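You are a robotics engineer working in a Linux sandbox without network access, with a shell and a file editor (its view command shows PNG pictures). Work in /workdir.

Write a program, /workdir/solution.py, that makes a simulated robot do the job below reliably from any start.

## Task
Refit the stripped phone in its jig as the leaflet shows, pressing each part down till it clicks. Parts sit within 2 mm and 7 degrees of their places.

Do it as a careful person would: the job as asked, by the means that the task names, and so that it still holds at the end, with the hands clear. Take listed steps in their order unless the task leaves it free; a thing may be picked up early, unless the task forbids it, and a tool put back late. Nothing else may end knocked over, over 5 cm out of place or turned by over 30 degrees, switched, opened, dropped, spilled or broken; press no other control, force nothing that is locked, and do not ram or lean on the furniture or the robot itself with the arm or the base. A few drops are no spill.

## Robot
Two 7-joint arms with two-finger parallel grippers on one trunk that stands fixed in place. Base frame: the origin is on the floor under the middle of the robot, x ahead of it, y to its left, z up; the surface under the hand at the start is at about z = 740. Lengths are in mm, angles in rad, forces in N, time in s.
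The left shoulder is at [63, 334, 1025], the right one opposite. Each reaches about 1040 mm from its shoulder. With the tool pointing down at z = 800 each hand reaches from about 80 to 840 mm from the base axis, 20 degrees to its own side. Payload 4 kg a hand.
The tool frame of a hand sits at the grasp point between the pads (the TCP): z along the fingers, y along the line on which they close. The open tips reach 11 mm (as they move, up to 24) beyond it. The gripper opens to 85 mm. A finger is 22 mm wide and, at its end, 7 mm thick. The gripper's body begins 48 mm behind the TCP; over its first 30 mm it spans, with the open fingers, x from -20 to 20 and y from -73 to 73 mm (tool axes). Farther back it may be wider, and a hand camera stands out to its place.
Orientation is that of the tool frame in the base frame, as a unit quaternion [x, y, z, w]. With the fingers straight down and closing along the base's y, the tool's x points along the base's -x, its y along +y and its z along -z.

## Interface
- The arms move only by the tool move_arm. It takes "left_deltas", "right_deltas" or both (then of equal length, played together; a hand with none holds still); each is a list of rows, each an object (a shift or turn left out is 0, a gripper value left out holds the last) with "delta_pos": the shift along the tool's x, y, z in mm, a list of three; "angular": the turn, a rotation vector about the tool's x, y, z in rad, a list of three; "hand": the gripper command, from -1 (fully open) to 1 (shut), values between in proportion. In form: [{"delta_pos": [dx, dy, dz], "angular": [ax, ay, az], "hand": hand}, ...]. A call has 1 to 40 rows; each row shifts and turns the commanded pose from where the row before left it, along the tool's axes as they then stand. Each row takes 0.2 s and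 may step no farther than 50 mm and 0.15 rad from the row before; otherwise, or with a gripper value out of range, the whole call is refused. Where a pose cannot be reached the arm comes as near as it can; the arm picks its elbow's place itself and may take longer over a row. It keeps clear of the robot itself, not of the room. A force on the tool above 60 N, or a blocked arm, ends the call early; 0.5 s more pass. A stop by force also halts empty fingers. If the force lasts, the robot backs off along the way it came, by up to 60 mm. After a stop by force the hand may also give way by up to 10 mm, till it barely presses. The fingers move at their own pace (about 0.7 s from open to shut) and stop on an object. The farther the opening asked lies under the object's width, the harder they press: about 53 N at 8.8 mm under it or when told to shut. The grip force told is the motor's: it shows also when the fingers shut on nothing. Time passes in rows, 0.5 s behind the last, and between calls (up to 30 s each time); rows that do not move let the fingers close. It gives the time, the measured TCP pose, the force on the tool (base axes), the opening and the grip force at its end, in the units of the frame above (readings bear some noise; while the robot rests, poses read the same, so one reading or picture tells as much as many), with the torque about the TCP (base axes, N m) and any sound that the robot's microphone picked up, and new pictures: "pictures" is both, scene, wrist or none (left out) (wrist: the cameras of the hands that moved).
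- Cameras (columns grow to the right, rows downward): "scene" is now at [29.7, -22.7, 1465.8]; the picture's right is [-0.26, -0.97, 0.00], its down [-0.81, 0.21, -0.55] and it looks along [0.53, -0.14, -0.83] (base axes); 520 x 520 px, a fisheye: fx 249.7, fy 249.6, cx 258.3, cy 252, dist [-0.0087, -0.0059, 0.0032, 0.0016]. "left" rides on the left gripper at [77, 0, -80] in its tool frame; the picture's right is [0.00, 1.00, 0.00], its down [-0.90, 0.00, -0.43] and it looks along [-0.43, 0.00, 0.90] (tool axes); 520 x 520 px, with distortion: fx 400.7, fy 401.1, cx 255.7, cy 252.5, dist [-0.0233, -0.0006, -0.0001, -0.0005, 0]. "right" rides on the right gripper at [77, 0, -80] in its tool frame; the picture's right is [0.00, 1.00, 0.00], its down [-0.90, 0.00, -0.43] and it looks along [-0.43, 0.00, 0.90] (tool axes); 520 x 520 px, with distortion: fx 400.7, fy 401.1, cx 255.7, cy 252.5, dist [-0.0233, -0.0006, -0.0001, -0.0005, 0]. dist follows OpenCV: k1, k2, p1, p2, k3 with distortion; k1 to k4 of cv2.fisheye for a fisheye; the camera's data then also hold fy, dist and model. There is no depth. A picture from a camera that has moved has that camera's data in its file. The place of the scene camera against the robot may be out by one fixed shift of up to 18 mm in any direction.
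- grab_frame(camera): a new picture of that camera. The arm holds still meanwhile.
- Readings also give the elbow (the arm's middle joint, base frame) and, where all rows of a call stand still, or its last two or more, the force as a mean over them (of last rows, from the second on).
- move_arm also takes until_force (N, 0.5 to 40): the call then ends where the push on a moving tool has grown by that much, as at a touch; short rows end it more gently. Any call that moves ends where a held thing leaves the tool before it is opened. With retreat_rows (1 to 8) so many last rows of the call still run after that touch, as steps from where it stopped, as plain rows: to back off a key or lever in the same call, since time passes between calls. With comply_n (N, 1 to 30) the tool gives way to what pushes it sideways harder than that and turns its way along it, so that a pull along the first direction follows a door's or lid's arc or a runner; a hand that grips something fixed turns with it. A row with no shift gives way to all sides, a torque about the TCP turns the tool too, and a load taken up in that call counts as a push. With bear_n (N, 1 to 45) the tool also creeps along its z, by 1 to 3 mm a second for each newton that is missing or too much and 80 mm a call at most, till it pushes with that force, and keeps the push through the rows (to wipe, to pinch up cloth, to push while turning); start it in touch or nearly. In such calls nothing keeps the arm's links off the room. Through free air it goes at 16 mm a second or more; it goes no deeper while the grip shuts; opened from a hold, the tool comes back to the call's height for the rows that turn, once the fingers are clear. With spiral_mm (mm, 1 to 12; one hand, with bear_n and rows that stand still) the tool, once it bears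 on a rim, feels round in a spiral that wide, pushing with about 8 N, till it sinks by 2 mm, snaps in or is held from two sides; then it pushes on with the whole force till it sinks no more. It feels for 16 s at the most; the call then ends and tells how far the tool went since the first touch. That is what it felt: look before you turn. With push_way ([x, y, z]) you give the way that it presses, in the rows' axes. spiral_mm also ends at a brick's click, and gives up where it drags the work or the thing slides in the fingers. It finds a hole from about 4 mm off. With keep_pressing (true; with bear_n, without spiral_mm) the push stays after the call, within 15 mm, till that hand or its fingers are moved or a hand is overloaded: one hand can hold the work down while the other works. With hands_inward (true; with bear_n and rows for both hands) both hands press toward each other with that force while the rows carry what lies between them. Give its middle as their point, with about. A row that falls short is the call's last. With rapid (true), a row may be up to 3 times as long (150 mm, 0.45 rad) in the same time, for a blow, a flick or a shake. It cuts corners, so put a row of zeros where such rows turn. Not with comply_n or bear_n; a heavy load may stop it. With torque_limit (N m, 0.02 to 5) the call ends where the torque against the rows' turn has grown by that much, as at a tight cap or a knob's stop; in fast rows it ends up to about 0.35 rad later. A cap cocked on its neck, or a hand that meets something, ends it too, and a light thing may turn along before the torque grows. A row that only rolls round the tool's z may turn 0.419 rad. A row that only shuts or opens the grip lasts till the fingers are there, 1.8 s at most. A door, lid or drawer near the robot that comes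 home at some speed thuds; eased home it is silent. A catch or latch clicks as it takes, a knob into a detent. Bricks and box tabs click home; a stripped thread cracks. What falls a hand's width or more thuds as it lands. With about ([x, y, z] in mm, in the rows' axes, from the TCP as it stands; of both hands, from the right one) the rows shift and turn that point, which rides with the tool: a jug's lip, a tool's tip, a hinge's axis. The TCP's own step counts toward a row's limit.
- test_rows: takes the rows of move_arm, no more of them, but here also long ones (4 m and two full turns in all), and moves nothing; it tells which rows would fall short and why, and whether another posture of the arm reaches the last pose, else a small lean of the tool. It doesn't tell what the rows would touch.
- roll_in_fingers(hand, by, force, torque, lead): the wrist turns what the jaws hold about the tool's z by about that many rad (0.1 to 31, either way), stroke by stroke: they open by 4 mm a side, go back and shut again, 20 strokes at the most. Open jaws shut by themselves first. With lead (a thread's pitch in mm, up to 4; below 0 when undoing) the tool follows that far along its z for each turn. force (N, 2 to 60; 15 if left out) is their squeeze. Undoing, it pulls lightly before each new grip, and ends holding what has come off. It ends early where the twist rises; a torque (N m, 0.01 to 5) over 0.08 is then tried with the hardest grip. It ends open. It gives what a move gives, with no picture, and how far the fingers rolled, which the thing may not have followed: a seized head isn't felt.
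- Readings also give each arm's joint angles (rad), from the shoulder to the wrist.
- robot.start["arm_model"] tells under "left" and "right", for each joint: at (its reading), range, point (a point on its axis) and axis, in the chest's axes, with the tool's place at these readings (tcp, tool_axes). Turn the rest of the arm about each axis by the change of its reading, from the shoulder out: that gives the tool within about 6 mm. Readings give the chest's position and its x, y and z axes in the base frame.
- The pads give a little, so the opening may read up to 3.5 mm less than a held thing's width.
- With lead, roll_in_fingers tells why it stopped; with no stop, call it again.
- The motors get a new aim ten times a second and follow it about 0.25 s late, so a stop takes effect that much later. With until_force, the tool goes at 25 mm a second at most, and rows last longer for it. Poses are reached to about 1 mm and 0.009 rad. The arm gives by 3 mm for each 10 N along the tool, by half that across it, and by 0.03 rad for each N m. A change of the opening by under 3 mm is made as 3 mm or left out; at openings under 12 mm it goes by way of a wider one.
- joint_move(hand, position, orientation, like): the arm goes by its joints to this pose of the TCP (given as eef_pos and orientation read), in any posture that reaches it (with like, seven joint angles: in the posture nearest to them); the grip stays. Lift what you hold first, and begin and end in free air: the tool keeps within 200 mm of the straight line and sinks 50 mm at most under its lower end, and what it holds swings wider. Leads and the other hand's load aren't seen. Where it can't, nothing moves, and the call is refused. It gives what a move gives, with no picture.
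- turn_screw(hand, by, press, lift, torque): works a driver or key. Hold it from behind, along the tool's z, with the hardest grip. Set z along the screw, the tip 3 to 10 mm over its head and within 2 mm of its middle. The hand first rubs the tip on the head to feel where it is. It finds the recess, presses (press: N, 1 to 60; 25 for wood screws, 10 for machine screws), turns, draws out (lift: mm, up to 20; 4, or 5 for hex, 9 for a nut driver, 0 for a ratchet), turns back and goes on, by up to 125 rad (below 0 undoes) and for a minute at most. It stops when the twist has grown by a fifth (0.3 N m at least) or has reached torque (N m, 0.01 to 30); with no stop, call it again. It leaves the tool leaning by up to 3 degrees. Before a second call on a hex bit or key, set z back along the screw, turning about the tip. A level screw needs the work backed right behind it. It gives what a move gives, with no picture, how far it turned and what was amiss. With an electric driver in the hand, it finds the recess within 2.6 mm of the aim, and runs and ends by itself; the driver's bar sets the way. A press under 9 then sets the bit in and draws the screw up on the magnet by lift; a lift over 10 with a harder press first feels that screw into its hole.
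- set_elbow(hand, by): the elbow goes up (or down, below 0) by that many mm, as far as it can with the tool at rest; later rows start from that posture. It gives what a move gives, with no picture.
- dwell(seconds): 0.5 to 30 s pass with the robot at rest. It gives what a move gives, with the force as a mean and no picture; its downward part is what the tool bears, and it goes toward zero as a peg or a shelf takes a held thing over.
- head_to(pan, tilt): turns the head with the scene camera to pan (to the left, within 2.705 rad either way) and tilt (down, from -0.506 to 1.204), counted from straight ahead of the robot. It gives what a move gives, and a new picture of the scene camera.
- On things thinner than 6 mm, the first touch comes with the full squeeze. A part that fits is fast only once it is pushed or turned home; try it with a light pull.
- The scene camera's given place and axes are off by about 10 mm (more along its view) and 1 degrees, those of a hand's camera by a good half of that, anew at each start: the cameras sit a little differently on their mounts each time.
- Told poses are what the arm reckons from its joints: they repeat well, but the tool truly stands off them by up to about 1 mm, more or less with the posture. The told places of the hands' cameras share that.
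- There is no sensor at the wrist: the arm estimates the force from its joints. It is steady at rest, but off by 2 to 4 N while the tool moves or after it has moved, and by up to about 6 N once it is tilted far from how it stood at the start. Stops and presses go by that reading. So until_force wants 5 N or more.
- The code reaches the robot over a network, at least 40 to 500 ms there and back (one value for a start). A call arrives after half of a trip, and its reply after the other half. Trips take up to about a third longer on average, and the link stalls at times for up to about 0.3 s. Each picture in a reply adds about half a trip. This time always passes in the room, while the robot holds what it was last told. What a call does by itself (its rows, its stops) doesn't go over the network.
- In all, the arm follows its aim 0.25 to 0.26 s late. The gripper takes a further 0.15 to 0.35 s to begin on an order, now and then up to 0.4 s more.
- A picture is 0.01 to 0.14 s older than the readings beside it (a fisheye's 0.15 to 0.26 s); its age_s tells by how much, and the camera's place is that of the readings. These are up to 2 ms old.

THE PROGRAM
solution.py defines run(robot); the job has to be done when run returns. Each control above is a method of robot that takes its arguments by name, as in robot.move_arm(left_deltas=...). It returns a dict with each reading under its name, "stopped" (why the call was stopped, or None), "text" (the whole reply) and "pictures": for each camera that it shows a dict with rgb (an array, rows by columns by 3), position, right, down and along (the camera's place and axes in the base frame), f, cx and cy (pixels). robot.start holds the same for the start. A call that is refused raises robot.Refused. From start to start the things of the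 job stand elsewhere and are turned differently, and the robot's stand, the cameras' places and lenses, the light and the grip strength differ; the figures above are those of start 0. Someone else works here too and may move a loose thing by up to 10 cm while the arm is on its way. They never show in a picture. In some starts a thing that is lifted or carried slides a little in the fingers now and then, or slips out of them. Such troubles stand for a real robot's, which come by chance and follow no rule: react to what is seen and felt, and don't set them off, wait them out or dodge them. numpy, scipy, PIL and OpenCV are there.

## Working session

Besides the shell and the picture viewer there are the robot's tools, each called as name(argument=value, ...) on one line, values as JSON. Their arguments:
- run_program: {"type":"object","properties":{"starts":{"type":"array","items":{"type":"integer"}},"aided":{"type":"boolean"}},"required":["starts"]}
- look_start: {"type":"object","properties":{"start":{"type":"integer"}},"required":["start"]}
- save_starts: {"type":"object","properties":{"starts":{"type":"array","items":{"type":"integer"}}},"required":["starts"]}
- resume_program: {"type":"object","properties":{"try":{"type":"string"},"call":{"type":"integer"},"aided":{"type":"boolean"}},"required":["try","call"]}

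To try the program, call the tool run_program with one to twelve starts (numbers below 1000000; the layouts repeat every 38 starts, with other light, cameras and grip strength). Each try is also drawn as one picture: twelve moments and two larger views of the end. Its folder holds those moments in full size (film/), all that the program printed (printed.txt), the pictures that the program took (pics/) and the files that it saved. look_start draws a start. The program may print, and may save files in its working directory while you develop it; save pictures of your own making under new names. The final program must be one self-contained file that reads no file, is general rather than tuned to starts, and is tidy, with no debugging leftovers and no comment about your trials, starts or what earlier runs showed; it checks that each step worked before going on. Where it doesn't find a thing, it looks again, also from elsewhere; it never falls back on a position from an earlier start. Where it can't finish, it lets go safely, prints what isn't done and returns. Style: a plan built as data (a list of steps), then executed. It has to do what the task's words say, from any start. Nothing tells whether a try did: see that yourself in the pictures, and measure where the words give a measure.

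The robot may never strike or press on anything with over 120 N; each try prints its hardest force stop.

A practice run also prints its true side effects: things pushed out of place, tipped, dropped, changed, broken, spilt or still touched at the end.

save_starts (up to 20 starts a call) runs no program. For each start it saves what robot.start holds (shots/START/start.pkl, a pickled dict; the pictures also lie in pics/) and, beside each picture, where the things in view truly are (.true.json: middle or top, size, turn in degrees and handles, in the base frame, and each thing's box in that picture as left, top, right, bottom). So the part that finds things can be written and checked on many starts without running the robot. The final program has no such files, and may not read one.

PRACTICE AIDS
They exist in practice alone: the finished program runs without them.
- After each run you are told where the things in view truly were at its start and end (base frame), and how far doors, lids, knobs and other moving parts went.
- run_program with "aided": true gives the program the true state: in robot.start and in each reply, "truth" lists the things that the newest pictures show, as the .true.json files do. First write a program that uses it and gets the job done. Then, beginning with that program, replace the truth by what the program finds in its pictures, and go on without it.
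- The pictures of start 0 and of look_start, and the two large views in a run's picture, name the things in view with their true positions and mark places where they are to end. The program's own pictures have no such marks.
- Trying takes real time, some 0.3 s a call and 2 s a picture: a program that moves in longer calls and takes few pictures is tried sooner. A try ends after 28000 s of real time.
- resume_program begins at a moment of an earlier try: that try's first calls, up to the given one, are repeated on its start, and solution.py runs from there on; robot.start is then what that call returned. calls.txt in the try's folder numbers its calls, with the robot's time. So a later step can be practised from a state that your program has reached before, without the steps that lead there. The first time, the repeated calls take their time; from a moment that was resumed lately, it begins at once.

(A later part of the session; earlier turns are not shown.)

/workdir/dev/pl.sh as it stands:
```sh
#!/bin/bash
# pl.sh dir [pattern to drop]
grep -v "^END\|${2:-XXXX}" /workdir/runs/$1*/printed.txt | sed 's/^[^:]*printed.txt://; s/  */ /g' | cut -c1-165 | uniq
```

```bash
cd /workdir && cat dev/src/27_bench.py dev/src/30_arm.py dev/src/40_moves.py
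```

```text
# ---------------------------------------------------------------- the table and what lies on it

class Relief:
    """The heights of things on the table, each grown by a millimetre."""
    CELL, CORNER, CELLS = 0.5, np.array([100.0, -800.0]), (2200, 3200)

    def __init__(self, things, table):
        self.table, self.heights = table, np.full(self.CELLS, table, np.float32)
        boxes = [box for shape, place in things for box in carry(place, shape.solids.vertices)]
        for box in sorted(boxes, key=lambda box: box[:, 2].max()):
            outline = cv2.convexHull(np.ascontiguousarray(self.cells(box)[:, ::-1]))
            cv2.fillConvexPoly(self.heights, outline, float(box[:, 2].max()))
        self.heights = cv2.dilate(self.heights, cv2.getStructuringElement(cv2.MORPH_ELLIPSE, (5, 5)))

    def cells(self, points):
        return np.clip((points[..., :2] - self.CORNER) / self.CELL + 0.5, 0, np.subtract(self.CELLS, 1)).astype(np.int32)

    def lift(self, points):
        """How far the points have to rise to be clear of everything."""
        cells = self.cells(points)
        return float((self.heights[cells[..., 0], cells[..., 1]] - points[..., 2]).max())

    def free_spots(self, radius):
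        """Places in front of the robot with bare mat for that radius around them."""
        room = cv2.distanceTransform((self.heights <= self.table + 0.5).astype(np.uint8), cv2.DIST_L2, 3) * self.CELL
        spots = np.mgrid[400:721:10.0, -400:401:10.0].reshape(2, -1).T
        return spots[room[tuple(self.cells(spots).T)] > radius]


class Bench:
    """What is known of the things on the table."""

    def __init__(self, phone):
        self.phone, self.table = phone, phone[2, 3] - 20
        self.stands, self.loose, self.leads, self.fitted = {}, {}, {}, []

    def seat(self, step):
        return self.phone @ pose(step.seat)

    @property
    def cover(self):
        """The things that may hide a part, as (shape, pose)."""
        leaflet = [(shape, place) for shape, place in self.stands.items() if shape is LEAFLET]
        return leaflet + list(self.loose.items()) + [(step.shape, self.seat(step)) for step in self.fitted]

    @property
    def supports(self):
        return [(JIG, self.phone)] + list(self.stands.items())

    def relief(self, without=()):
        parts = [(shape, place) for shape, place in self.cover if shape not in (LEAFLET, *without)]
        return Relief(self.supports + parts, self.table)

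    def levels(self, shape, place):
        """How far a part's lowest point stands over each of the surfaces under it, the highest surface first."""
        points = carry(place, shape.solids.skin(4))
        heights = np.full(len(points), self.table)
        for support, frame in self.supports + [(step.shape, self.seat(step)) for step in self.fitted]:
            if support is not LEAFLET:
                heights = np.maximum(heights, frame[2, 3] + support.top(carry(inverse(frame), points)[:, :2])[1])
        return np.unique(points[:, 2].min() - heights)

    def rests(self, shape, place):
        """Whether a part in this pose neither floats nor is sunk into what lies under it."""
        levels = self.levels(shape, place)
        return levels[0] < 4 and levels[-1] > -3

    def chart_stands(self, pictures):
        """Find the leaflet and the two boards."""
        chart = Chart(pictures, flat(680, 0, self.table + 2), (720, 1200), 3.0)
        self.stands = {}
        score, foot = chart.spot(LEAFLET_FOOT, yaws=np.arange(-0.6, 0.6, 0.012) - PI / 2)[0]
        if score > 1.1:
            self.stands[LEAFLET] = flat(*foot[:2, 3], self.table, yaw_of(foot))
        for board in (GREY_BOARD, BEIGE_BOARD):
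            score, place = chart.spot(board)[0]
            if score > 1.1:
                start = flat(*place[:2, 3], self.table, yaw_of(place))
                self.stands[board] = fit_shape(pictures, board, start, [3, 3, 0.01, 1e-5, 1e-5, 0.05], self.cover).place

    def chart_parts(self, pictures):
        """List the likely places of each part that is not fitted yet, the best first."""
        self.loose, charts = {}, {}
        for picture in pictures:
            frame, level = picture.frame, self.table + 10
            middle = frame[:3, 3] + frame[:3, 2] * (level - frame[2, 3]) / frame[2, 2]
            charts[picture] = [Chart([picture], flat(middle[0] + 20, middle[1], level), (380, 360), cell, self.cover)
                               for cell in (1.25, 2.5)]
        for shape in SEARCH_ORDER:
            if all(shape is not step.shape for step in self.fitted):
                spots = [(*spot, picture) for picture in pictures
                         for spot in charts[picture][int(shape.size.max() > 25)].spot(shape, 4)]
                self.leads[shape] = self.sift(shape, sorted(spots, key=lambda spot: -spot[0]))
                self.next_lead(shape)

    def sift(self, shape, spots):
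        """Check the best spots (score, pose, picture) by edges and colours; gives the distinct ones that may be the part."""
        finds = []
        for _, place, picture in spots:
            if len(finds) < 20 and likeness(picture, shape, place, self.cover)[1] > 0.35:
                ray = place[:3, 3] - picture.frame[:3, 3]
                place = pose(-ray * self.levels(shape, place)[0] / ray[2]) @ place
                finds.append(fit_shape([picture], shape, place, [2, 2, 0.3, 1e-3, 1e-3, 0.1], self.cover, 0, (4, 3, 2, 1.5)))
        leads = []
        for score, place in sorted(finds, key=lambda find: -find.score):
            if score > 0.15 and all(norm(place[:2, 3] - lead.place[:2, 3]) > 15 for lead in leads):
                leads.append(Find(score, place))
        return leads[:3]

    def next_lead(self, shape):
        """Take the part to lie at the best place not yet looked at, if there is one."""
        self.loose.pop(shape, None)
        if self.leads[shape]:
            self.loose[shape] = self.leads[shape].pop(0).place

    def is_set_in(self, step):
        """Whether a loose part lies so near to its seat that a press takes it home."""
        offset = inverse(self.seat(step)) @ self.loose[step.shape]
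        swing = abs(wrap(yaw_of(offset), 2 * PI / step.shape.symmetry)) * step.shape.size.max() / 2
        return norm(offset[:2, 3]) < 1.3 and swing < 1.3 and tilt_of(offset) < 0.25

    def track_phone(self, picture, cover):
        """The phone's pose, by its own edges and those of the fitted parts: it has some play in its jig."""
        things = [(PHONE, np.eye(4))] + [(step.shape, pose(step.seat)) for step in self.fitted]
        frame = inverse(picture.frame) @ self.phone
        values, shares = adjust([(picture, shape) for shape, _ in things],
                                lambda values: [frame @ nudge(values) @ seat for _, seat in things],
                                [1.5, 1.5, 0.3, 1e-6, 1e-6, 0.015], (6, 4, 3, 2, 1.5), cover)
        return self.phone @ nudge(values) if shares.max() > 0.3 else self.phone

    def over_phone(self, place):
        return (abs(carry(inverse(self.phone), place[:3, 3])[:2]) < (80, 40)).all()

    def observe(self, shape, pictures):
        """Measure a loose part and its neighbours in close pictures; gives whether the part is there."""
        guess = self.loose[shape]
        if self.over_phone(guess):
            self.phone = self.track_phone(pictures[-1], self.cover)
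            for picture in pictures[:-1]:
                picture.told = self.phone @ inverse(self.track_phone(picture, self.cover)) @ picture.told
        score, place = measure(pictures, shape, guess, self.cover, lambda place: self.rests(shape, place))
        if score < 0.35:
            return False
        height = min(self.levels(shape, place), key=abs)
        if tilt_of(place) < 0.07 and abs(height) < 2.5 and not self.over_phone(place):
            level = flat(*place[:2, 3], place[2, 3] - 0.7 * height, yaw_of(place))
            place = fit_shape(pictures, shape, level, [1, 1, 1e-3, 1e-6, 1e-6, 0.05], self.cover, reaches=(3, 2, 1.5)).place
        self.loose[shape] = place
        for other, where in list(self.loose.items()):
            if other is not shape and norm((where - place)[:2, 3]) < other.size.max() / 2 + 50:
                score, where = fit_shape(pictures, other, where, [2, 2, 0.3, 1e-3, 1e-3, 0.05], self.cover)
                if score > 0.4:
                    self.loose[other] = where
        return True

    def observe_held(self, shape, held, picture):
        """Measure how a part sits in the fingers, and the phone under it; gives the part's pose in the tool."""
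        tool = picture.frame @ picture.camera.fingers
        expected, size = tool @ held, shape.size.max() + 24
        chart = Chart([picture], expected @ pose(shape.face * UP), (size, size), max(0.5, size / 100))
        score, place = best_of(fit_shape([picture], shape, start, [1, 1, 0.03, 0.01, 0.01, 0.05], self.cover, 1.2)
                               for start in (expected, chart.spot(shape, yaws=[0.0])[0][1]))
        if score < 0.25:
            raise Trouble("the part does not sit in the fingers as it should")
        self.phone = self.track_phone(picture, self.cover + [(shape, place)])
        return inverse(tool) @ place
# ---------------------------------------------------------------- the arms

class Trouble(Exception):
    """A step that did not go as it should."""


def pointing(yaw, lean=(0, 0), at=(0, 0, 0)):
    """The tool with its fingers down, turned about the vertical and then leant about a level axis."""
    return pose(at, (*lean, 0)) @ flat(0, 0, 0, yaw) @ np.diag([-1.0, 1.0, -1.0, 1.0])


def bearing(tool):
    """The yaw and the lean that 'pointing' needs to give this tool."""
    axis = np.cross(-UP, tool[:3, 2])
    lean = axis / max(norm(axis), 1e-9) * math.atan2(norm(axis), -tool[2, 2])
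    return yaw_of(pose(turn=-lean) @ tool) + PI, lean[:2]


def raised(frame, height):
    return pose(height * UP) @ frame


class Arm:
    def __init__(self, robot, side):
        self.robot, self.side, self.sign = robot, side, 1 if side == "right" else -1
        self.shoulder = np.add(robot.start["chest position"], (60, -330 * self.sign, 0))
        self.camera, self.sounds = Camera(), []
        self.read(robot.start)
        self.aim = self.tool

    def read(self, reply):
        self.tool = pose(reply[self.side + "_eef_pos"], Rotation.from_quat(reply[self.side + "_orientation"]).as_rotvec())
        self.opening, self.squeeze = reply[self.side + "_opening"], reply[self.side + "_grip_force"]
        for line in reply["text"].splitlines():
            if line.startswith("heard:"):
                self.sounds += [sound.strip() for sound in line[6:].split(",")]

    def wrist(self, tool):
        """How far the wrist stands from the shoulder, in which direction, and how far it has to roll."""
        offset = carry(tool, (0, 0, -310)) - self.shoulder
        azimuth = math.atan2(offset[1], offset[0])
        return norm(offset), azimuth, wrap(bearing(tool)[0] - azimuth - PI)

    def reaches(self, tool):
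        distance, _, roll = self.wrist(tool)
        return 250 < distance < 718 and abs(roll) < 2.8

    def path(self, start, goal, step=45.0):
        """Poses on the straight way between two poses; the wrist rolls within its range."""
        ends = [np.r_[tool[:3, 3], sum(self.wrist(tool)[1:]) + PI, bearing(tool)[1]] for tool in (start, goal)]
        change = ends[1] - ends[0]
        count = max(1, math.ceil(norm(change[:3]) / step), math.ceil(norm(change[3:]) / 0.13))
        return [pointing(p[3], p[4:], p[:3]) for p in np.linspace(*ends, count + 1)[1:]]

    def play(self, rows, **guard):
        """Run the rows; gives whether a touch ended them."""
        for first in range(0, len(rows), 40):
            reply = self.robot.move_arm(**{self.side + "_deltas": rows[first:first + 40]}, **guard)
            self.read(reply)
            if reply["stopped"] or "out of reach" in reply["text"]:
                self.aim = self.tool
                if not (guard and reply["stopped"]):
                    raise Trouble(f"the {self.side} arm was stopped ({reply['stopped'] or 'out of reach'})")
                return True
        return False

    def move(self, *goals, step=45.0, **guard):
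        """Go through the poses in turn; gives whether a touch ended the move."""
        rows = []
        for goal in goals:
            for waypoint in self.path(self.aim, goal, step):
                change, self.aim = inverse(self.aim) @ waypoint, waypoint
                rows.append({"delta_pos": change[:3, 3].tolist(), "angular": turn_of(change).tolist()})
        touched = self.play(rows + [{}] * (0 if guard else 2), **guard)
        if not guard:
            miss = inverse(self.aim) @ self.tool
            self.aim = self.aim @ pose(0.4 * miss[:3, 3], 0.4 * turn_of(miss))
        return touched

    def settle(self, goal, within=(0.5, 0.5, 1.5)):
        """Go to a pose, and anew from a little higher while the arm comes to rest too far from it."""
        for attempt in range(4):
            if attempt or norm((self.aim - goal)[:3, 3]) < 3:
                self.move(raised(goal, 4))
            self.move(goal, step=15)
            if (abs(self.tool - goal)[:3, 3] < within).all():
                break

    def lower(self, goal, force):
        """Go slowly toward a pose till the push has grown by the force; gives whether it did."""
        return self.move(goal, step=3, until_force=force)

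    def grip(self, opening):
        self.play([{"hand": float(np.clip(1 - opening / 42.5, -1, 1))}])
        self.play([{}] * 2)

    @property
    def rest(self):
        return pointing(PI, at=self.shoulder + (340, 0, -55))

    def unwind(self):
        """Go to the resting pose by the joints, with the elbow up and the wrist in the middle of its range."""
        self.read(self.robot.joint_move(
            hand=self.side, position=self.rest[:3, 3].tolist(),
            orientation=Rotation.from_matrix(self.rest[:3, :3]).as_quat().tolist(), like=[0, 0.2, 0, 1.9, 0, 1.1, 0]))
        self.aim = self.rest

    def look(self):
        data = self.robot.grab_frame(camera=self.side)["pictures"][self.side]
        self.camera.drifts.append(data["position"] - carry(self.tool, CAMERA_MOUNT[:3, 3]))
        return Picture(data, self.camera, self.opening)


def viewing(eye, forward=0.0):
    """The tool pose that has its camera at the eye, looking down and by an angle forward."""
    return pose(eye, (0, -forward, 0)) @ flat(0, 0, 0, PI / 2) @ np.diag([-1.0, 1.0, -1.0, 1.0]) @ inverse(CAMERA_MOUNT)
# ---------------------------------------------------------------- choosing moves

# A way to take a part: 'play' is how much wider than the part the fingers open, 'held' the part's pose in the tool.
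Grasp = namedtuple("Grasp", "cost grip play tool held")
# 'goal' is "seat", "aside" or "press"; for "aside", 'pitch' is the tool's when it lays the part down.
Move = namedtuple("Move", "cost step goal arm grasp pitch")

PITCHES = (0, 0.1, 0.2, 0.35, 0.5, 0.65, 0.8, -0.1, -0.2, -0.35, -0.5, -0.65)     # above 0 the camera swings up


def pitched(yaw, pitch):
    return pointing(yaw) @ pose(turn=(0, pitch, 0))


def finger_ends(opening, pitch, inset):
    """Takes a frame at the fingers' ends, near their lower corner if they are pitched, to the tool's."""
    return pose(((11 - inset) * np.clip(pitch / 0.2, -1, 1), 0, -tip_depth(opening)))


def grasps(step, place, relief):
    """All ways to take a part in which the hand clears its surroundings and both pads get enough of it."""
    for turn, grip in product(range(step.shape.symmetry), step.grips):
        part = place @ flat(0, 0, 0, turn * 2 * PI / step.shape.symmetry)
        frame = part @ flat(grip.middle, 0, (grip.low + grip.high) / 2, grip.turn)
        spread = np.mgrid[-0.475:0.5:0.05, -0.5:0.6, -0.475:0.5:0.05].transpose(2, 1, 3, 0).reshape(2, -1, 3)
        faces = carry(frame, spread * (grip.length, grip.width, grip.high - grip.low))
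        slope, yaw = math.asin(np.clip(frame[2, 1], -1, 1)), math.atan2(frame[1, 1], frame[0, 1]) - PI / 2
        if abs(slope) > 0.6:
            continue
        tips = [(x, y * grip.width, tip_depth(grip.width)) for x in (-11, 11) for y in (-0.5, 0.5)]
        enough = min(30.0, grip.length * (grip.high - grip.low - 2.1))
        rolls = (0, slope / 2, slope) if abs(slope) > 0.07 else (0,)
        for roll, flip, pitch, slide in product(rolls, (0, PI), PITCHES, (0, -3, 3, -6, 6, -10, 10, -14, 14)):
            tool = (flat(*frame[:3, 3], yaw) @ pose((slide, 0, 0), (roll, 0, 0)) @ pitched(flip, pitch)
                    @ finger_ends(grip.width, pitch, 4))
            tool = raised(tool, faces[..., 2].min() + 0.7 - carry(tool, tips)[:, 2].min())
            for play in (9, 5):
                clear = raised(tool, max(0, relief.lift(carry(tool, hand_skin(grip.width, play))) + 0.6))
                x, _, z = carry(inverse(clear), faces).T
                area = ((abs(x) < 10) & (z < tips[0][2] - 1.3)).mean(0).min() * grip.length * (grip.high - grip.low)
                if area > min(8.0, 0.6 * enough):
                    cost = 3 * abs(pitch) + 0.08 * abs(slide) + 0.15 * (9 - play) + 3 * max(0, 1 - area / enough)
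                    yield Grasp(cost, grip, play, clear, inverse(clear) @ part)


def effort(arm, tool):
    """The cost of getting the arm to a pose: infinite out of reach."""
    if not (arm.reaches(tool) and arm.reaches(raised(tool, 35))):
        return math.inf
    distance, _, roll = arm.wrist(tool)
    return max(0, distance - 660) / 80 + 3 * max(0, abs(roll) - 2.1) ** 2 + max(0, 330 - distance) / 80


def detour(arm, tool):
    """A small cost that keeps the choice with the arm and the posture of the last look."""
    return 0.4 * (norm(arm.aim[:3, 3] - tool[:3, 3]) > 150) + 0.4 * min(1, 3 * norm(turn_of(inverse(arm.aim) @ tool)))


def taking_moves(bench, arms, step, to_seat=True, without=()):
    """The possible moves that take a loose part to its seat or, dearer, lay it down nearer and flatter."""
    place, relief = bench.loose[step.shape], bench.relief(without=(step.shape, *without))
    lean_to = PI / 2 if tilt_of(place) > 2.2 else 0
    for grasp in grasps(step, place, relief):
        at_seat = raised(bench.seat(step), PROUD) @ inverse(grasp.held)
        drop = relief.lift(carry(at_seat, hand_skin(grasp.grip.width, 4))) + 0.3
        swing = abs(wrap(yaw_of(grasp.tool @ grasp.held) - yaw_of(bench.phone)))
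        righting, pitch = min((3 * abs(tilt_of(pitched(0, pitch) @ grasp.held) - lean_to) + 0.5 * abs(pitch), pitch)
                              for pitch in PITCHES)
        stand = np.ptp(carry(pitched(0, pitch) @ grasp.held, step.shape.solids.vertices)[..., 2])
        for arm in arms:
            cost = grasp.cost + effort(arm, grasp.tool) + detour(arm, grasp.tool)
            if to_seat and tilt_of(place) < 0.07 and drop < step.drop:
                yield Move(cost + effort(arm, at_seat) + 0.5 * max(drop, 0) + 0.3 * swing, step, "seat", arm, grasp, 0)
            if righting < 2.0:
                yield Move(cost + 4 + 2 * righting + 0.1 * stand, step, "aside", arm, grasp, pitch)


def pressing_moves(bench, arms, step, press):
    """The possible ways to put the fingers' ends on a part that lies at its seat."""
    top = raised(bench.seat(step), PROUD + step.shape.height)
    for arm, flip, pitch in product(arms, (0, PI), PITCHES):
        tool = top @ flat(press.x, press.y, 0, step.grips[0].turn) @ pitched(flip, pitch) @ finger_ends(press.opening, 4 * pitch, 0)
        grasp = Grasp(0, step.grips[0], 9, tool, None)
        yield Move(effort(arm, tool) + detour(arm, tool) + 8 * abs(pitch), step, "press", arm, grasp, pitch)


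def alike(one, other):
    """Whether two moves put the same arm to the same part in about the same posture."""
    change = inverse(one.grasp.tool) @ other.grasp.tool
    return one.step is other.step and one.arm is other.arm and norm(change[:3, 3]) < 25 and norm(turn_of(change)) < 0.3


def cheapest(moves, failures=()):
    """The best of the moves; those like one that has failed count as dearer."""
    moves = sorted((move for move in moves if move.cost < math.inf), key=lambda move: move.cost)
    return min(moves, key=lambda move: move.cost + 1.5 * sum(alike(move, failed) for failed in failures), default=None)
```

```bash
cd /workdir && cat dev/src/50_work.py dev/dbg.py dev/rl.py
```

```text
# ---------------------------------------------------------------- the work

class Unfinished(Exception):
    """A step that cannot be done."""


class Fitter:
    def __init__(self, robot):
        self.arms = [Arm(robot, side) for side in ("right", "left")]
        self.bench, self.active, self.surveys = None, None, 0
        self.load, self.failures = np.zeros((0, 3)), []

    # ------------------------------------------------------------ getting about

    def skin(self, arm):
        return np.r_[hand_skin(round(min(arm.opening, 85)), 0), self.load]

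    def use(self, arm):
        """Make room for an arm: the other one goes to rest."""
        if self.active not in (None, arm):
            self.travel(self.active, self.active.rest)
        self.active = arm

    def over(self, arm, tool):
        """The tool raised or lowered to the height at which it travels."""
        points = carry(tool, self.skin(arm))
        lift = self.bench.phone[2, 3] + CLEAR - points[:, 2].min()
        return raised(tool, np.clip(self.bench.relief().lift(points) + 4, lift, lift + 20))

    def rise(self, arm):
        clear = self.over(arm, arm.aim)
        if clear[2, 3] > arm.aim[2, 3] + 2:
            arm.move(clear, step=12)

    def travel(self, arm, goal):
        """Go to a pose in the clear, by a way nearer to the robot where the straight one is not free."""
        step = 25 if len(self.load) else 45
        if self.bench is None:
            arm.move(goal, step=step)
            return
        self.rise(arm)
        relief, skin = self.bench.relief(), self.skin(arm)
        for back, up in ((0, 0), (0, 20), (60, 20), (120, 30), (200, 40), (280, 60)):
            limit = max(arm.aim[0, 3], goal[0, 3]) - back
            stops = [pose((min(0, limit - end[0, 3]), 0, up)) @ end for end in (arm.aim, goal) if up] + [goal]
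            ways = [tool for start, end in zip([arm.aim] + stops, stops) for tool in arm.path(start, end, 12)]
            if all(relief.lift(carry(tool, skin)) < -1 for tool in ways):
                for stop in stops:
                    arm.move(stop, step=step)
                return
        raise Trouble("there is no free way")

    # ------------------------------------------------------------ looking

    def scan(self, arm):
        """Pictures of the arm's half of the table, from other places each time."""
        self.use(arm)
        if arm.opening < 80:
            arm.grip(85)
        pictures, shift = [], (0, 1, -1)[self.surveys % 3]
        for column, side in enumerate((400, 200, 0)):
            for x, forward in ((500, -0.3), (600, 0), (680, 0.35))[::(-1) ** column]:
                view = viewing((x - 35 * abs(shift), -arm.sign * (side + 60 * shift), 990), forward)
                self.travel(arm, view)
                pictures.append(arm.look())
        return pictures

    def begin(self):
        """Look over the table, calibrate both hand cameras and chart what lies there."""
        for arm in self.arms:
            arm.unwind()
        for _ in range(3):
            scans = {arm: self.scan(arm) for arm in self.arms}
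            self.surveys += 1
            hands = {}
            for arm, pictures in scans.items():
                balance(arm.camera, pictures)
                hands[arm] = find_fingers(arm.camera, pictures)
            pictures = sum(scans.values(), [])
            score, rough = Chart(pictures, flat(630, 0, 760), (500, 700), 3.0).spot(PHONE)[0]
            fits = []
            for arm in self.arms[::-1] if score > 0.9 else []:
                self.use(arm)
                close = []
                for offset in ((0, 45, 200), (0, -45, 200), (-10, 0, 145)):
                    self.travel(arm, viewing(rough[:3, 3] + offset))
                    close.append(arm.look())
                fits.append(calibrate(hands[arm], close, rough))
            if fits and all(share > 0.45 for _, share in fits):
                self.bench = Bench(flat(*(fits[0][0] + fits[1][0])[:3, 3] / 2, yaw_of(fits[0][0] + fits[1][0])))
                self.bench.chart_stands(pictures)
                self.bench.chart_parts(pictures)
                return
        raise Unfinished("the phone is not to be seen")

    def survey(self):
        pictures = [picture for arm in sorted(self.arms, key=lambda arm: arm is not self.active) for picture in self.scan(arm)]
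        self.surveys += 1
        self.bench.chart_stands(pictures)
        self.bench.chart_parts(pictures)

    def inspect(self, step, arm, tool, opening):
        """Measure a part and its neighbours in two pictures from over a tool pose; gives whether it is there."""
        self.use(arm)
        self.rise(arm)
        if abs(arm.opening - opening) > 3:
            arm.grip(opening)
        skin, relief = self.skin(arm), self.bench.relief()
        over = self.over(arm, tool)
        ahead = flat(0, 0, 0, yaw_of(over))[:3, :3]
        others = [pose(ahead @ shift) @ over for shift in ((-50, 0, 0), (-30, 35, 10), (-30, -35, 10), (0, 45, 15),
                                                           (0, -45, 15), (35, 0, 20), (0, 0, 40))]
        others = [other for other in others if arm.reaches(other) and relief.lift(carry(other, skin)) < -3]
        pictures = []
        for view in others[:1] + [over]:
            self.travel(arm, view)
            pictures.append(arm.look())
        return self.bench.observe(step.shape, pictures)

    # ------------------------------------------------------------ deciding

    def choose(self, step):
        """The best next move for a part: press it, take it, or first take away what is in the way."""
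        bench = self.bench
        if bench.is_set_in(step):
            return cheapest(pressing_moves(bench, self.arms, step, step.presses[0]), self.failures)
        move = cheapest(taking_moves(bench, self.arms, step), self.failures)
        for other in PLAN:
            if move is None and other is not step and other.shape in bench.loose:
                near = norm((bench.loose[other.shape] - bench.loose[step.shape])[:2, 3]) < 110
                if near and cheapest(taking_moves(bench, self.arms, step, without=[other.shape])):
                    move = cheapest(taking_moves(bench, self.arms, other, to_seat=False), self.failures)
        return move

    def plain_view(self, step):
        """An arm and a tool pose from which to look at a part for which there is no move yet."""
        place, relief = self.bench.loose[step.shape], self.bench.relief()
        views = []
        for arm, yaw, pitch, up in product(self.arms, np.arange(12) * PI / 6, PITCHES[:7], (30, 60)):
            tool = pose(place[:3, 3] + up * UP) @ pitched(yaw, pitch) @ finger_ends(45, 0, 0)
            if relief.lift(carry(tool, hand_skin(45, 0))) < -3:
                views.append(Move(effort(arm, tool) + detour(arm, tool) + pitch + up / 100, step, "look", arm,
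                                  Grasp(0, step.grips[0], 45 - step.grips[0].width, tool, None), pitch))
        return cheapest(views, self.failures)

    def advance(self, step):
        """Look at a part from where the next move begins, and make that move if it still is the best."""
        move = self.choose(step) or self.plain_view(step)
        if move is None:
            self.bench.next_lead(step.shape)
            return
        try:
            if not self.inspect(move.step, move.arm, move.grasp.tool, move.grasp.grip.width + move.grasp.play):
                self.failures.append(move)
                self.bench.next_lead(move.step.shape)
                return
            final = self.choose(step)
            if final is None:
                raise Trouble("there is no way to take it")
            if alike(move, final):
                self.press(final) if final.goal == "press" else self.transfer(final)
        except Trouble as trouble:
            print(f"{move.step.name}: {trouble}")
            self.failures.append(move)
            self.let_go()

    def fit(self, step):
        """Bring one part to its seat and press it home."""
        searches = 0
        for _ in range(MOST_MOVES):
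            if step.shape in self.bench.loose:
                self.advance(step)
            elif searches < MOST_SEARCHES:
                searches += 1
                self.survey()
            if step in self.bench.fitted:
                return
        raise Unfinished(f"the {step.name} could not be " + ("fitted" if step.shape in self.bench.loose else "found"))

    # ------------------------------------------------------------ handling

    def check_hold(self, arm, grip):
        if arm.squeeze < 5 or abs(arm.opening - grip.width) > 3.6:
            raise Trouble("the part is not in the fingers")

    def transfer(self, move):
        """Pick a part up and put it where the move says."""
        arm, grasp, shape = move.arm, move.grasp, move.step.shape
        place, opening = grasp.tool @ grasp.held, grasp.grip.width + grasp.play
        if abs(arm.opening - opening) > 1.5:
            arm.grip(opening)
        self.travel(arm, self.over(arm, grasp.tool))
        arm.settle(raised(grasp.tool, 8), (0.1 * grasp.play, 0.1 * grasp.play, 2))
        gap, higher = -self.bench.relief(without=[shape]).lift(carry(grasp.tool, hand_skin(opening, 0))), 0
        if gap < 3 and arm.lower(raised(grasp.tool, -10), 6):
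            higher = max(-1.5, arm.tool[2, 3] - grasp.tool[2, 3] + gap + 0.3)
            if higher > 2.2:
                raise Trouble("something is in the way of the fingers")
        arm.settle(raised(grasp.tool, higher), (1.2, 1.2, 0.45))
        arm.grip(grasp.grip.width - 4)
        self.check_hold(arm, grasp.grip)
        miss = (inverse(arm.tool) @ raised(place, higher))[:3, 3] - grasp.held[:3, 3]
        held = pose(miss * (1, 0, 1)) @ grasp.held
        arm.sounds.clear()
        self.load = carry(held, shape.solids.skin(4))
        del self.bench.loose[shape]
        try:
            self.rise(arm)
            self.check_hold(arm, grasp.grip)
            if move.goal == "seat":
                held = self.set_in(move, held)
            else:
                self.lay_aside(move, held)
            self.check_hold(arm, grasp.grip)
        finally:
            self.bench.loose[shape] = arm.tool @ held
        arm.grip(grasp.grip.width + 4)
        self.load = self.load[:0]
        self.rise(arm)

    def set_in(self, move, held):
        """Measure the held part against the phone and lower it into its pocket; gives its pose in the tool."""
        arm, step, bench = move.arm, move.step, self.bench
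        self.travel(arm, self.over(arm, bench.seat(step) @ inverse(held)))
        self.check_hold(arm, move.grasp.grip)
        held = bench.observe_held(step.shape, held, arm.look())
        goal = raised(bench.seat(step), PROUD) @ inverse(held)
        arm.settle(raised(goal, 6))
        for _ in range(3):
            arm.lower(raised(goal, -10), 8)
            if norm((arm.tool - goal)[:2, 3]) < 0.9:
                break
            arm.settle(raised(goal, 6))
        return held

    def lay_aside(self, move, held):
        """Lay the held part on bare mat, where both arms reach it."""
        arm, shape, relief = move.arm, move.step.shape, self.bench.relief()
        spots = relief.free_spots(shape.size.max() / 2 + 24)
        spots = spots[np.argsort(norm(spots - (510, 0)) + 0.3 * norm(spots - arm.tool[:2, 3]))]
        for spot in spots[:200]:
            options = []
            for yaw in np.arange(8) * PI / 4:
                tool = pitched(yaw, move.pitch)
                tool = pose((*(spot - carry(tool @ held, (0, 0, shape.height / 2))[:2]), 0)) @ tool
                tool = raised(tool, self.bench.table - carry(tool, self.skin(arm))[:, 2].min())
                if relief.lift(carry(tool, hand_skin(move.grasp.grip.width, 9))) < 1.5:
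                    options.append((effort(arm, tool) + 0.2 * abs(wrap(yaw - bearing(arm.aim)[0])), yaw, tool))
            if options and min(options)[0] < math.inf:
                tool = min(options)[2]
                self.travel(arm, self.over(arm, tool))
                arm.move(raised(tool, 7), step=12)
                arm.lower(raised(tool, -5), 6)
                return
        raise Trouble("there is no room to lay the part down")

    def press(self, move):
        """Press a part that lies in its pocket, harder by degrees, till it clicks."""
        step, arm = move.step, move.arm
        for press in step.presses:
            move = cheapest(pressing_moves(self.bench, [arm], step, press))
            if move is None:
                continue
            arm.grip(press.opening)
            self.travel(arm, self.over(arm, move.grasp.tool))
            for force in (20, 30, 40):
                arm.lower(raised(move.grasp.tool, -28), force)
                if arm.sounds[-1:] == ["snap"]:
                    break
            self.rise(arm)
            if arm.sounds[-1:] == ["snap"]:
                del self.bench.loose[step.shape]
                self.bench.fitted.append(step)
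                return
        raise Trouble("it does not click")

    def let_go(self):
        """Set down whatever the working hand holds, and rise clear."""
        arm = self.active
        if len(self.load) and arm.squeeze > 5:
            arm.lower(raised(arm.aim, -60), 6)
        if arm.squeeze > 5 or len(self.load):
            arm.grip(min(85, arm.opening + 8))
        self.load = self.load[:0]
        if self.bench:
            self.rise(arm)


def run(robot):
    fitter, left_to_do = Fitter(robot), list(PLAN)
    try:
        fitter.begin()
        for step in PLAN:
            fitter.fit(step)
            left_to_do.remove(step)
            print(f"{step.name}: clicked home")
    except (Unfinished, Trouble, robot.Refused) as reason:
        print(f"Stopped: {reason}. Not fitted: {', '.join(step.name for step in left_to_do)}.")
    try:
        if fitter.active:
            fitter.let_go()
            fitter.travel(fitter.active, fitter.active.rest)
    except (Trouble, robot.Refused) as reason:
        print(f"The hand could not be taken back to its rest: {reason}.")


# ================================================================ development wrapper
import pickle, time
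np.set_printoptions(precision=2, suppress=True, linewidth=200)
TRUE={'small camera':'small camera','large camera':'large camera','buzzer':'buzzer motor','earpiece':'earpiece','main board':'main board','camera clamp':'camera clamp','speaker':'speaker box','charging board':'charging board','battery':'flat battery pack','ribbon':'ribbon link','plug guard':'plug guard'}
STEP={s.shape:s for s in PLAN}; G={'n':0,'T':{},'log':[],'pic':0}
def say(*a): print(f"[{G['n']}]",*a)
def P(p): return f"({p[0,3]:.1f},{p[1,3]:.1f},{p[2,3]:.1f} y{math.degrees(yaw_of(p)):.1f} t{math.degrees(tilt_of(p)):.0f})"
def TT(shape):
    t=G['T'].get(TRUE[STEP[shape].name]); return '' if not t else f"true({t['centre'][0]:.0f},{t['centre'][1]:.0f},{t['foot_top_z'][0]:.0f} y{t['yaw']:.0f} t{t['tilt']:.0f})"
def REL(b,shape,p):
    o=inverse(b.seat(STEP[shape]))@p
    return f"rel({o[0,3]:.2f},{o[1,3]:.2f},{o[2,3]:.2f} y{math.degrees(wrap(yaw_of(o),2*PI/shape.symmetry)):.1f} t{math.degrees(tilt_of(o)):.1f})" if norm(o[:2,3])<25 else ''
class Spy:
    def __init__(s,r): s.r=r; s.start=r.start; s.Refused=r.Refused; s.note(r.start)
    def note(s,r):
        for t in r.get('truth') or []: G['T'][t['name']]=t
    def __getattr__(s,n):
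        def f(**k):
            r=getattr(s.r,n)(**k); G['n']+=1; s.note(r); h=[l for l in r['text'].split('\n') if l.startswith('heard') or 'reach' in l]
            if h or (r.get('stopped') and 'until_force' not in k): say('   ',n,[x[:60] for x in h],'' if 'as much as was asked' in (r.get('stopped') or '') else r.get('stopped'))
            G['last']=r; return r
        return f
def wrap_method(cls,name,after):
    old=getattr(cls,name)
    def new(*a,**k):
        r=old(*a,**k); after(r,*a,**k); return r
    setattr(cls,name,new)
def state(b): return dict(phone=b.phone,table=b.table,loose={STEP[k].name:v for k,v in b.loose.items()},fitted=[s.name for s in b.fitted],stands={['GREY_BOARD','BEIGE_BOARD','LEAFLET'][[GREY_BOARD,BEIGE_BOARD,LEAFLET].index(k)]:v for k,v in b.stands.items()})
def rec(kind,b,pics,**k): G['log'].append(dict(kind=kind,n=G['n'],state=state(b),truth=dict(G['T']),pics=[(p.data,p.camera.offset,p.camera.gain,list(p.camera.drifts[:12]),p.opening) for p in pics],**k))
_measure=measure
def measure(pictures,shape,guess,cover,rests):
    r=_measure(pictures,shape,guess,cover,rests); say('  measure',STEP[shape].name,f'{r.score:.2f}',*((P(r.place),TT(shape),REL(G['F'].bench,shape,r.place)) if r.place is not None else ())); return r
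_obs=Bench.observe
def _o(b,shape,pics): rec('observe',b,pics,name=STEP[shape].name); return _obs(b,shape,pics)
Bench.observe=_o
_oh=Bench.observe_held
def _h(b,shape,held,pic):
    rec('held',b,[pic],name=STEP[shape].name,held=held); r=_oh(b,shape,held,pic); d=r@inverse(held)
    say('  held shift',r[:3,3]-held[:3,3],'turn',np.degrees(turn_of(d)).round(1),'phone',P(b.phone),TT(shape)); return r
Bench.observe_held=_h
_cp=Bench.chart_parts
def _c(b,pics):
    rec('survey',b,pics); _cp(b,pics)
Bench.chart_parts=_c
wrap_method(Bench,'sift',lambda r,b,shape,spots:say('  chart',STEP[shape].name,P(r[0].place) if r else None,TT(shape),*[f'{l.score:.2f}' for l in r]))
def _show(m): return 'none' if m is None else f"{m.step.name} {m.goal} {m.arm.side} cost {m.cost:.2f} play {m.grasp.play} w {m.grasp.grip.width} lean {norm(bearing(m.grasp.tool)[1]):.2f} put {m.pitch} at {m.grasp.tool[:3,3].round(1)} yaw {wrap(bearing(m.grasp.tool)[0]):.2f}"
wrap_method(Fitter,'choose',lambda r,f,s:say(' choose',_show(r)))
wrap_method(Arm,'lower',lambda r,a,g,force:say(f'    lower F{force}',r,'miss',(a.tool-g)[:3,3],'z %.1f'%a.tool[2,3],'F',G['last'][a.side+'_contact_force']))
wrap_method(Fitter,'check_hold',lambda r,f,a,g:None)
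_grip=Arm.grip
def _g(a,o):
    _grip(a,o)
    if a.squeeze>3 and o>0: say(f'    grip {o:.1f} -> {a.opening} {a.squeeze}N z {a.tool[2,3]:.1f}')
Arm.grip=_g
_init=Fitter.__init__
def _i(f,r): _init(f,r); G['F']=f
Fitter.__init__=_i
wrap_method(Fitter,'begin',lambda r,f:pickle.dump((state(f.bench),[(a.camera.offset,a.camera.gain,a.camera.drifts[:12]) for a in f.arms]),open('begin.pkl','wb')))
_run=run
def run(robot):
    try: _run(Spy(robot))
    finally: pickle.dump(G['log'],open('log.pkl','wb')); print('END'+' '*3000)
exec(open('/workdir/dev/lib.py').read())
import time,os
STEP={s.name:s for s in PLAN}
TRUE={'small camera':'small camera','large camera':'large camera','buzzer':'buzzer motor','earpiece':'earpiece','main board':'main board','camera clamp':'camera clamp','speaker':'speaker box','charging board':'charging board','battery':'flat battery pack','ribbon':'ribbon link','plug guard':'plug guard'}
def runlog(r): return pickle.load(open(glob.glob(f'/workdir/runs/{int(r):03d}_*/log.pkl')[0],'rb'))
def pics(e):
    out=[];cams={}
    for d,o,g,dr,op in e['pics']:
        c=Camera(); c.offset,c.gain,c.drifts=o,g,dr; out.append(Picture(d,c,op))
    return out
def bench(e):
    s=e['state']; b=Bench(s['phone']); b.table=s['table']; b.loose={STEP[k].shape:v for k,v in s['loose'].items()}; b.fitted=[STEP[k] for k in s['fitted']]; b.stands={globals()[k]:v for k,v in s['stands'].items()}; b.leads={st.shape:[] for st in PLAN}; return b
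def tpose(t): return flat(*t['centre'][:2],t['foot_top_z'][0],math.radians(t['yaw']))
def P(p): return f"({p[0,3]:.1f},{p[1,3]:.1f},{p[2,3]:.1f} y{math.degrees(yaw_of(p)):.1f} t{math.degrees(tilt_of(p)):.0f})"
def label(im,t): im=im.copy(); cv2.putText(im,t,(2,12),0,.45,(255,255,0)); return im
def show(ch): return np.clip(ch.rgb,0,255).astype(np.uint8).transpose(1,0,2)[::-1,::-1].copy()
```

```bash
cd /workdir && dev/pl.sh 023_start28 | head -150
```

```text
[52] chart ribbon (702.7,-253.8,753.2 y97.4 t0) true(704,-255,752 y-83 t0) 0.66 0.25 0.24
[52] chart battery (632.8,-234.1,753.1 y-82.6 t0) true(633,-234,752 y-83 t0) 0.62 0.24 0.23
[52] chart main board (437.6,271.7,746.3 y-164.1 t0) true(438,270,745 y-164 t0) 0.65 0.18 0.15
[52] chart camera clamp (517.1,279.7,753.2 y77.4 t0) true(517,281,752 y-102 t0) 0.87
[52] chart speaker (573.3,-337.8,753.3 y97.4 t0) true(573,-338,752 y-83 t0) 0.70 0.31 0.27
[52] chart charging board (712.8,-179.6,746.3 y6.0 t0) true(714,-180,740 y10 t24) 0.37 0.21 0.16
[52] chart large camera (553.1,165.2,753.3 y77.3 t0) true(553,165,752 y-102 t0) 0.79 0.45 0.34
[52] chart small camera (696.4,354.5,741.3 y-3.2 t0) true(697,355,740 y87 t0) 0.63 0.35 0.33
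[52] chart earpiece (527.8,-49.8,741.3 y126.2 t0) true(528,-51,740 y126 t0) 0.63 0.29 0.29
[52] chart buzzer (710.0,25.3,741.3 y111.9 t0) true(711,27,740 y113 t0) 0.66 0.28 0.25
[52] chart plug guard (495.5,17.2,741.3 y101.0 t0) true(496,18,740 y-79 t0) 0.79 0.42 0.30
[52] choose small camera seat left cost 1.11 play 9 w 11.8 lean 0.00 put 0 at [696.4 354.5 766.6] yaw -1.63
[59] measure small camera 0.52 (697.7,353.5,740.0 y-3.0 t0) true(697,355,740 y87 t0) 
[59] choose small camera seat left cost 0.40 play 9 w 11.8 lean 0.00 put 0 at [697.7 353.7 766.4] yaw -1.62
[62] lower F6 True miss [ 0.08 -0.39 8.52] z 764.9 F [-1.1, -0.4, -0.2]
[66] grip 7.8 -> 12.0 19.3N z 765.3
small camera: the part does not sit in the fingers as it should
[70] lower F6 True miss [ 0.05 -0.45 46.86] z 786.9 F [-0.9, -0.7, -0.3]
[73] choose small camera press left cost 0.01 play 9 w 11.8 lean 0.00 put 0 at [648. 40.7 791.9] yaw -1.57
[77] measure small camera 0.00
[77] choose camera clamp aside left cost 5.18 play 9 w 17.4 lean 0.00 put 0 at [517.1 279.7 778.5] yaw -1.79
[83] measure camera clamp 0.65 (517.4,280.1,752.5 y77.3 t0) true(517,281,752 y-102 t0) 
[83] choose camera clamp aside left cost 4.52 play 9 w 17.4 lean 0.00 put 0 at [517.4 280.4 778.3] yaw -1.79
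[88] grip 13.4 -> 17.6 22.6N z 778.9
[92] lower F6 True miss [0. 0.3 4.57] z 766.7 F [-0.6, 0.0, -0.6]
[95] choose small camera seat left cost 1.06 play 9 w 11.8 lean 0.00 put 0 at [515.6 272.7 778.6] yaw -1.81
[99] measure small camera 0.12 (516.3,261.3,748.2 y77.9 t0) true(649,38,761 y90 t0) 
[99] choose none
[106] measure small camera 0.18 (719.9,-184.1,747.4 y25.3 t44) true(649,38,761 y90 t0) 
[147] chart ribbon (702.7,-255.4,753.2 y95.6 t0) true(704,-255,752 y-83 t0) 0.36 0.18 0.18
[147] chart battery (633.2,-234.3,753.0 y-82.4 t0) true(633,-234,752 y-83 t0) 0.62 0.25 0.22
[147] chart main board (437.9,270.1,746.1 y-164.7 t0) true(438,270,745 y-164 t0) 0.60 0.20 0.20
[147] chart camera clamp (520.3,70.3,741.3 y89.9 t0) true(520,71,740 y-90 t0) 0.85
[147] chart speaker (573.0,-337.1,753.3 y97.6 t0) true(573,-338,752 y-83 t0) 0.77 0.33 0.30
[147] chart charging board (712.7,-180.4,746.3 y0.7 t0) true(714,-180,740 y10 t24) 0.35 0.17
[147] chart large camera (552.9,165.6,753.3 y77.4 t0) true(553,165,752 y-102 t0) 0.82 0.32 0.28
[147] chart small camera (649.2,36.8,761.2 y-0.3 t0) true(649,38,761 y90 t0) 0.71 0.34 0.28
[147] chart earpiece (527.1,-51.0,741.3 y125.7 t0) true(528,-51,740 y126 t0) 0.67 0.35 0.34
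[147] chart buzzer (709.8,25.8,741.2 y111.3 t0) true(711,27,740 y113 t0) 0.64 0.29 0.26
[147] chart plug guard (495.4,18.2,741.3 y101.2 t0) true(496,18,740 y-79 t0) 0.86 0.26 0.24
[147] choose small camera press left cost 0.40 play 9 w 11.8 lean 0.00 put 0 at [648.5 40.5 791.9] yaw 1.56
[150] move_arm ['left hand out of reach, approached as far as the arm can: ro'] None
small camera: the left arm was stopped (out of reach)
[150] choose small camera press right cost 1.30 play 9 w 11.8 lean 0.00 put 0 at [648.5 40.5 791.9] yaw -1.58
[154] move_arm ['right hand out of reach, approached as far as the arm can: r'] None
small camera: the right arm was stopped (out of reach)
[154] choose small camera press right cost 1.30 play 9 w 11.8 lean 0.00 put 0 at [648.5 40.5 791.9] yaw 1.56
[158] measure small camera 0.62 (648.5,38.7,762.4 y-0.1 t0) true(649,38,761 y90 t0) rel(-0.08,0.53,1.09 y-0.2 t0.0)
[158] choose small camera press right cost 0.51 play 9 w 11.8 lean 0.00 put 0 at [648. 41.6 791.9] yaw 1.57
[162] lower F20 True miss [ 0.65 -0.03 27.7 ] z 791.6 F [-0.5, -1.3, 1.5]
[163] lower F30 True miss [ 0.45 0.17 27.7 ] z 791.6 F [0.0, -1.2, 2.4]
[164] lower F40 False miss [ 0.55 0.07 27. ] z 790.9 F [-8.9, -8.0, 36.9]
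[165] move_arm ['heard: snap'] None
small camera: clicked home
[165] choose large camera seat left cost 1.39 play 9 w 14.5 lean 0.00 put 0 at [553.6 168.5 778.6] yaw -1.79
[166] move_arm [] stopped in row 14 (right hand): the arm was blocked (upper arm on something outside); the commanded pose is now the measured one
large camera: the right arm was stopped (stopped in row 14 (right hand): the arm was blocked (upper arm on something outside); the commanded pose is now the measured
[168] choose large camera seat left cost 1.39 play 9 w 14.5 lean 0.00 put 0 at [553.6 168.5 778.6] yaw 1.35
[169] move_arm [] stopped in row 3 (right hand): the arm was blocked (upper arm on something outside); the commanded pose is now the measured one
large camera: the right arm was stopped (stopped in row 3 (right hand): the arm was blocked (upper arm on something outside); the commanded pose is now the measured 
[169] choose large camera seat left cost 1.59 play 9 w 14.5 lean 0.00 put 0 at [550. 166.2 778.6] yaw 2.92
[170] move_arm [] stopped in row 2 (right hand): the arm was blocked (upper arm on something outside); the commanded pose is now the measured one
large camera: the right arm was stopped (stopped in row 2 (right hand): the arm was blocked (upper arm on something outside); the commanded pose is now the measured 
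[170] choose large camera seat right cost 2.04 play 9 w 14.5 lean 0.10 put 0 at [553.1 166.6 779.5] yaw -1.79
[173] move_arm ['right hand out of reach, approached as far as the arm can: r'] None
large camera: the right arm was stopped (out of reach)
[173] choose large camera seat right cost 2.23 play 9 w 14.5 lean 0.10 put 0 at [553.9 165.3 779.5] yaw 2.92
[177] measure large camera 0.61 (552.3,166.1,751.7 y77.7 t0) true(553,165,752 y-102 t0) 
[177] choose large camera seat right cost 1.84 play 9 w 14.5 lean 0.10 put 0 at [553.5 165.8 779.1] yaw 2.93
[184] grip 10.5 -> 14.8 22.2N z 779.5
[186] move_arm ['right hand out of reach, approached as far as the arm can: r'] None
large camera: the right arm was stopped (out of reach)
[187] lower F6 True miss [-0.1 0.2 44.3] z 786.5 F [-0.4, 0.7, 0.7]
[190] choose large camera seat right cost 1.49 play 9 w 14.5 lean 0.10 put 0 at [617. 90.5 801.6] yaw -2.14
[194] measure large camera 0.00
[194] choose large camera seat left cost 1.32 play 9 w 14.5 lean 0.00 put 0 at [627.1 115.4 773.5] yaw -1.58
[195] move_arm [] stopped in row 13 (right hand): the arm was blocked (upper arm on something outside); the commanded pose is now the measured one
large camera: the right arm was stopped (stopped in row 13 (right hand): the arm was blocked (upper arm on something outside); the commanded pose is now the measured
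[195] choose large camera seat left cost 1.32 play 9 w 14.5 lean 0.00 put 0 at [627.1 115.4 773.5] yaw 1.56
[196] move_arm [] stopped in row 2 (right hand): the arm was blocked (upper arm on something outside); the commanded pose is now the measured one
large camera: the right arm was stopped (stopped in row 2 (right hand): the arm was blocked (upper arm on something outside); the commanded pose is now the measured 
[196] choose large camera seat right cost 2.31 play 9 w 14.5 lean 0.10 put 0 at [627.1 113.4 774.5] yaw -1.58
[197] move_arm ['right hand out of reach, approached as far as the arm can: r'] None
large camera: the right arm was stopped (out of reach)
[197] choose large camera seat right cost 2.35 play 9 w 14.5 lean 0.10 put 0 at [627.1 113.4 774.5] yaw 1.56
[201] measure large camera 0.32 (619.8,95.6,751.7 y50.4 t90) true(621,95,744 y-6 t65) 
[201] choose large camera seat left cost 2.52 play 9 w 14.5 lean 0.20 put 0 at [ 627.4 -110.8 775.2] yaw 1.58
[202] move_arm [] stopped in row 14 (right hand): the arm was blocked (forearm on something outside); the commanded pose is now the measured one
large camera: the right arm was stopped (stopped in row 14 (right hand): the arm was blocked (forearm on something outside); the commanded pose is now the measured o
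[202] choose large camera seat left cost 2.54 play 9 w 14.5 lean 0.20 put 0 at [ 627.4 -110.8 775.2] yaw -1.56
[203] move_arm [] stopped in row 2 (right hand): the arm was blocked (forearm on something outside); the commanded pose is now the measured one
large camera: the right arm was stopped (stopped in row 2 (right hand): the arm was blocked (forearm on something outside); the commanded pose is now the measured on
[203] choose large camera seat right cost 2.71 play 9 w 14.5 lean 0.10 put 0 at [ 627.5 -112.8 774.5] yaw 1.58
[207] measure large camera 0.13 (622.5,-114.6,741.8 y-1.8 t0) true(621,95,744 y-6 t65) 
[210] move_arm [] stopped in row 12 (right hand): the arm was blocked (upper arm on something outside); the commanded pose is now the measured one
Stopped: the right arm was stopped (stopped in row 12 (right hand): the arm was blocked (upper arm on something outside); the commanded pose is now the measured one)
[211] move_arm [] stopped in row 2 (right hand): the arm was blocked (upper arm on something outside); the commanded pose is now the measured one
The hand could not be taken back to its rest: the right arm was stopped (stopped in row 2 (right hand): the arm was blocked (upper arm on something outside); the com
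```

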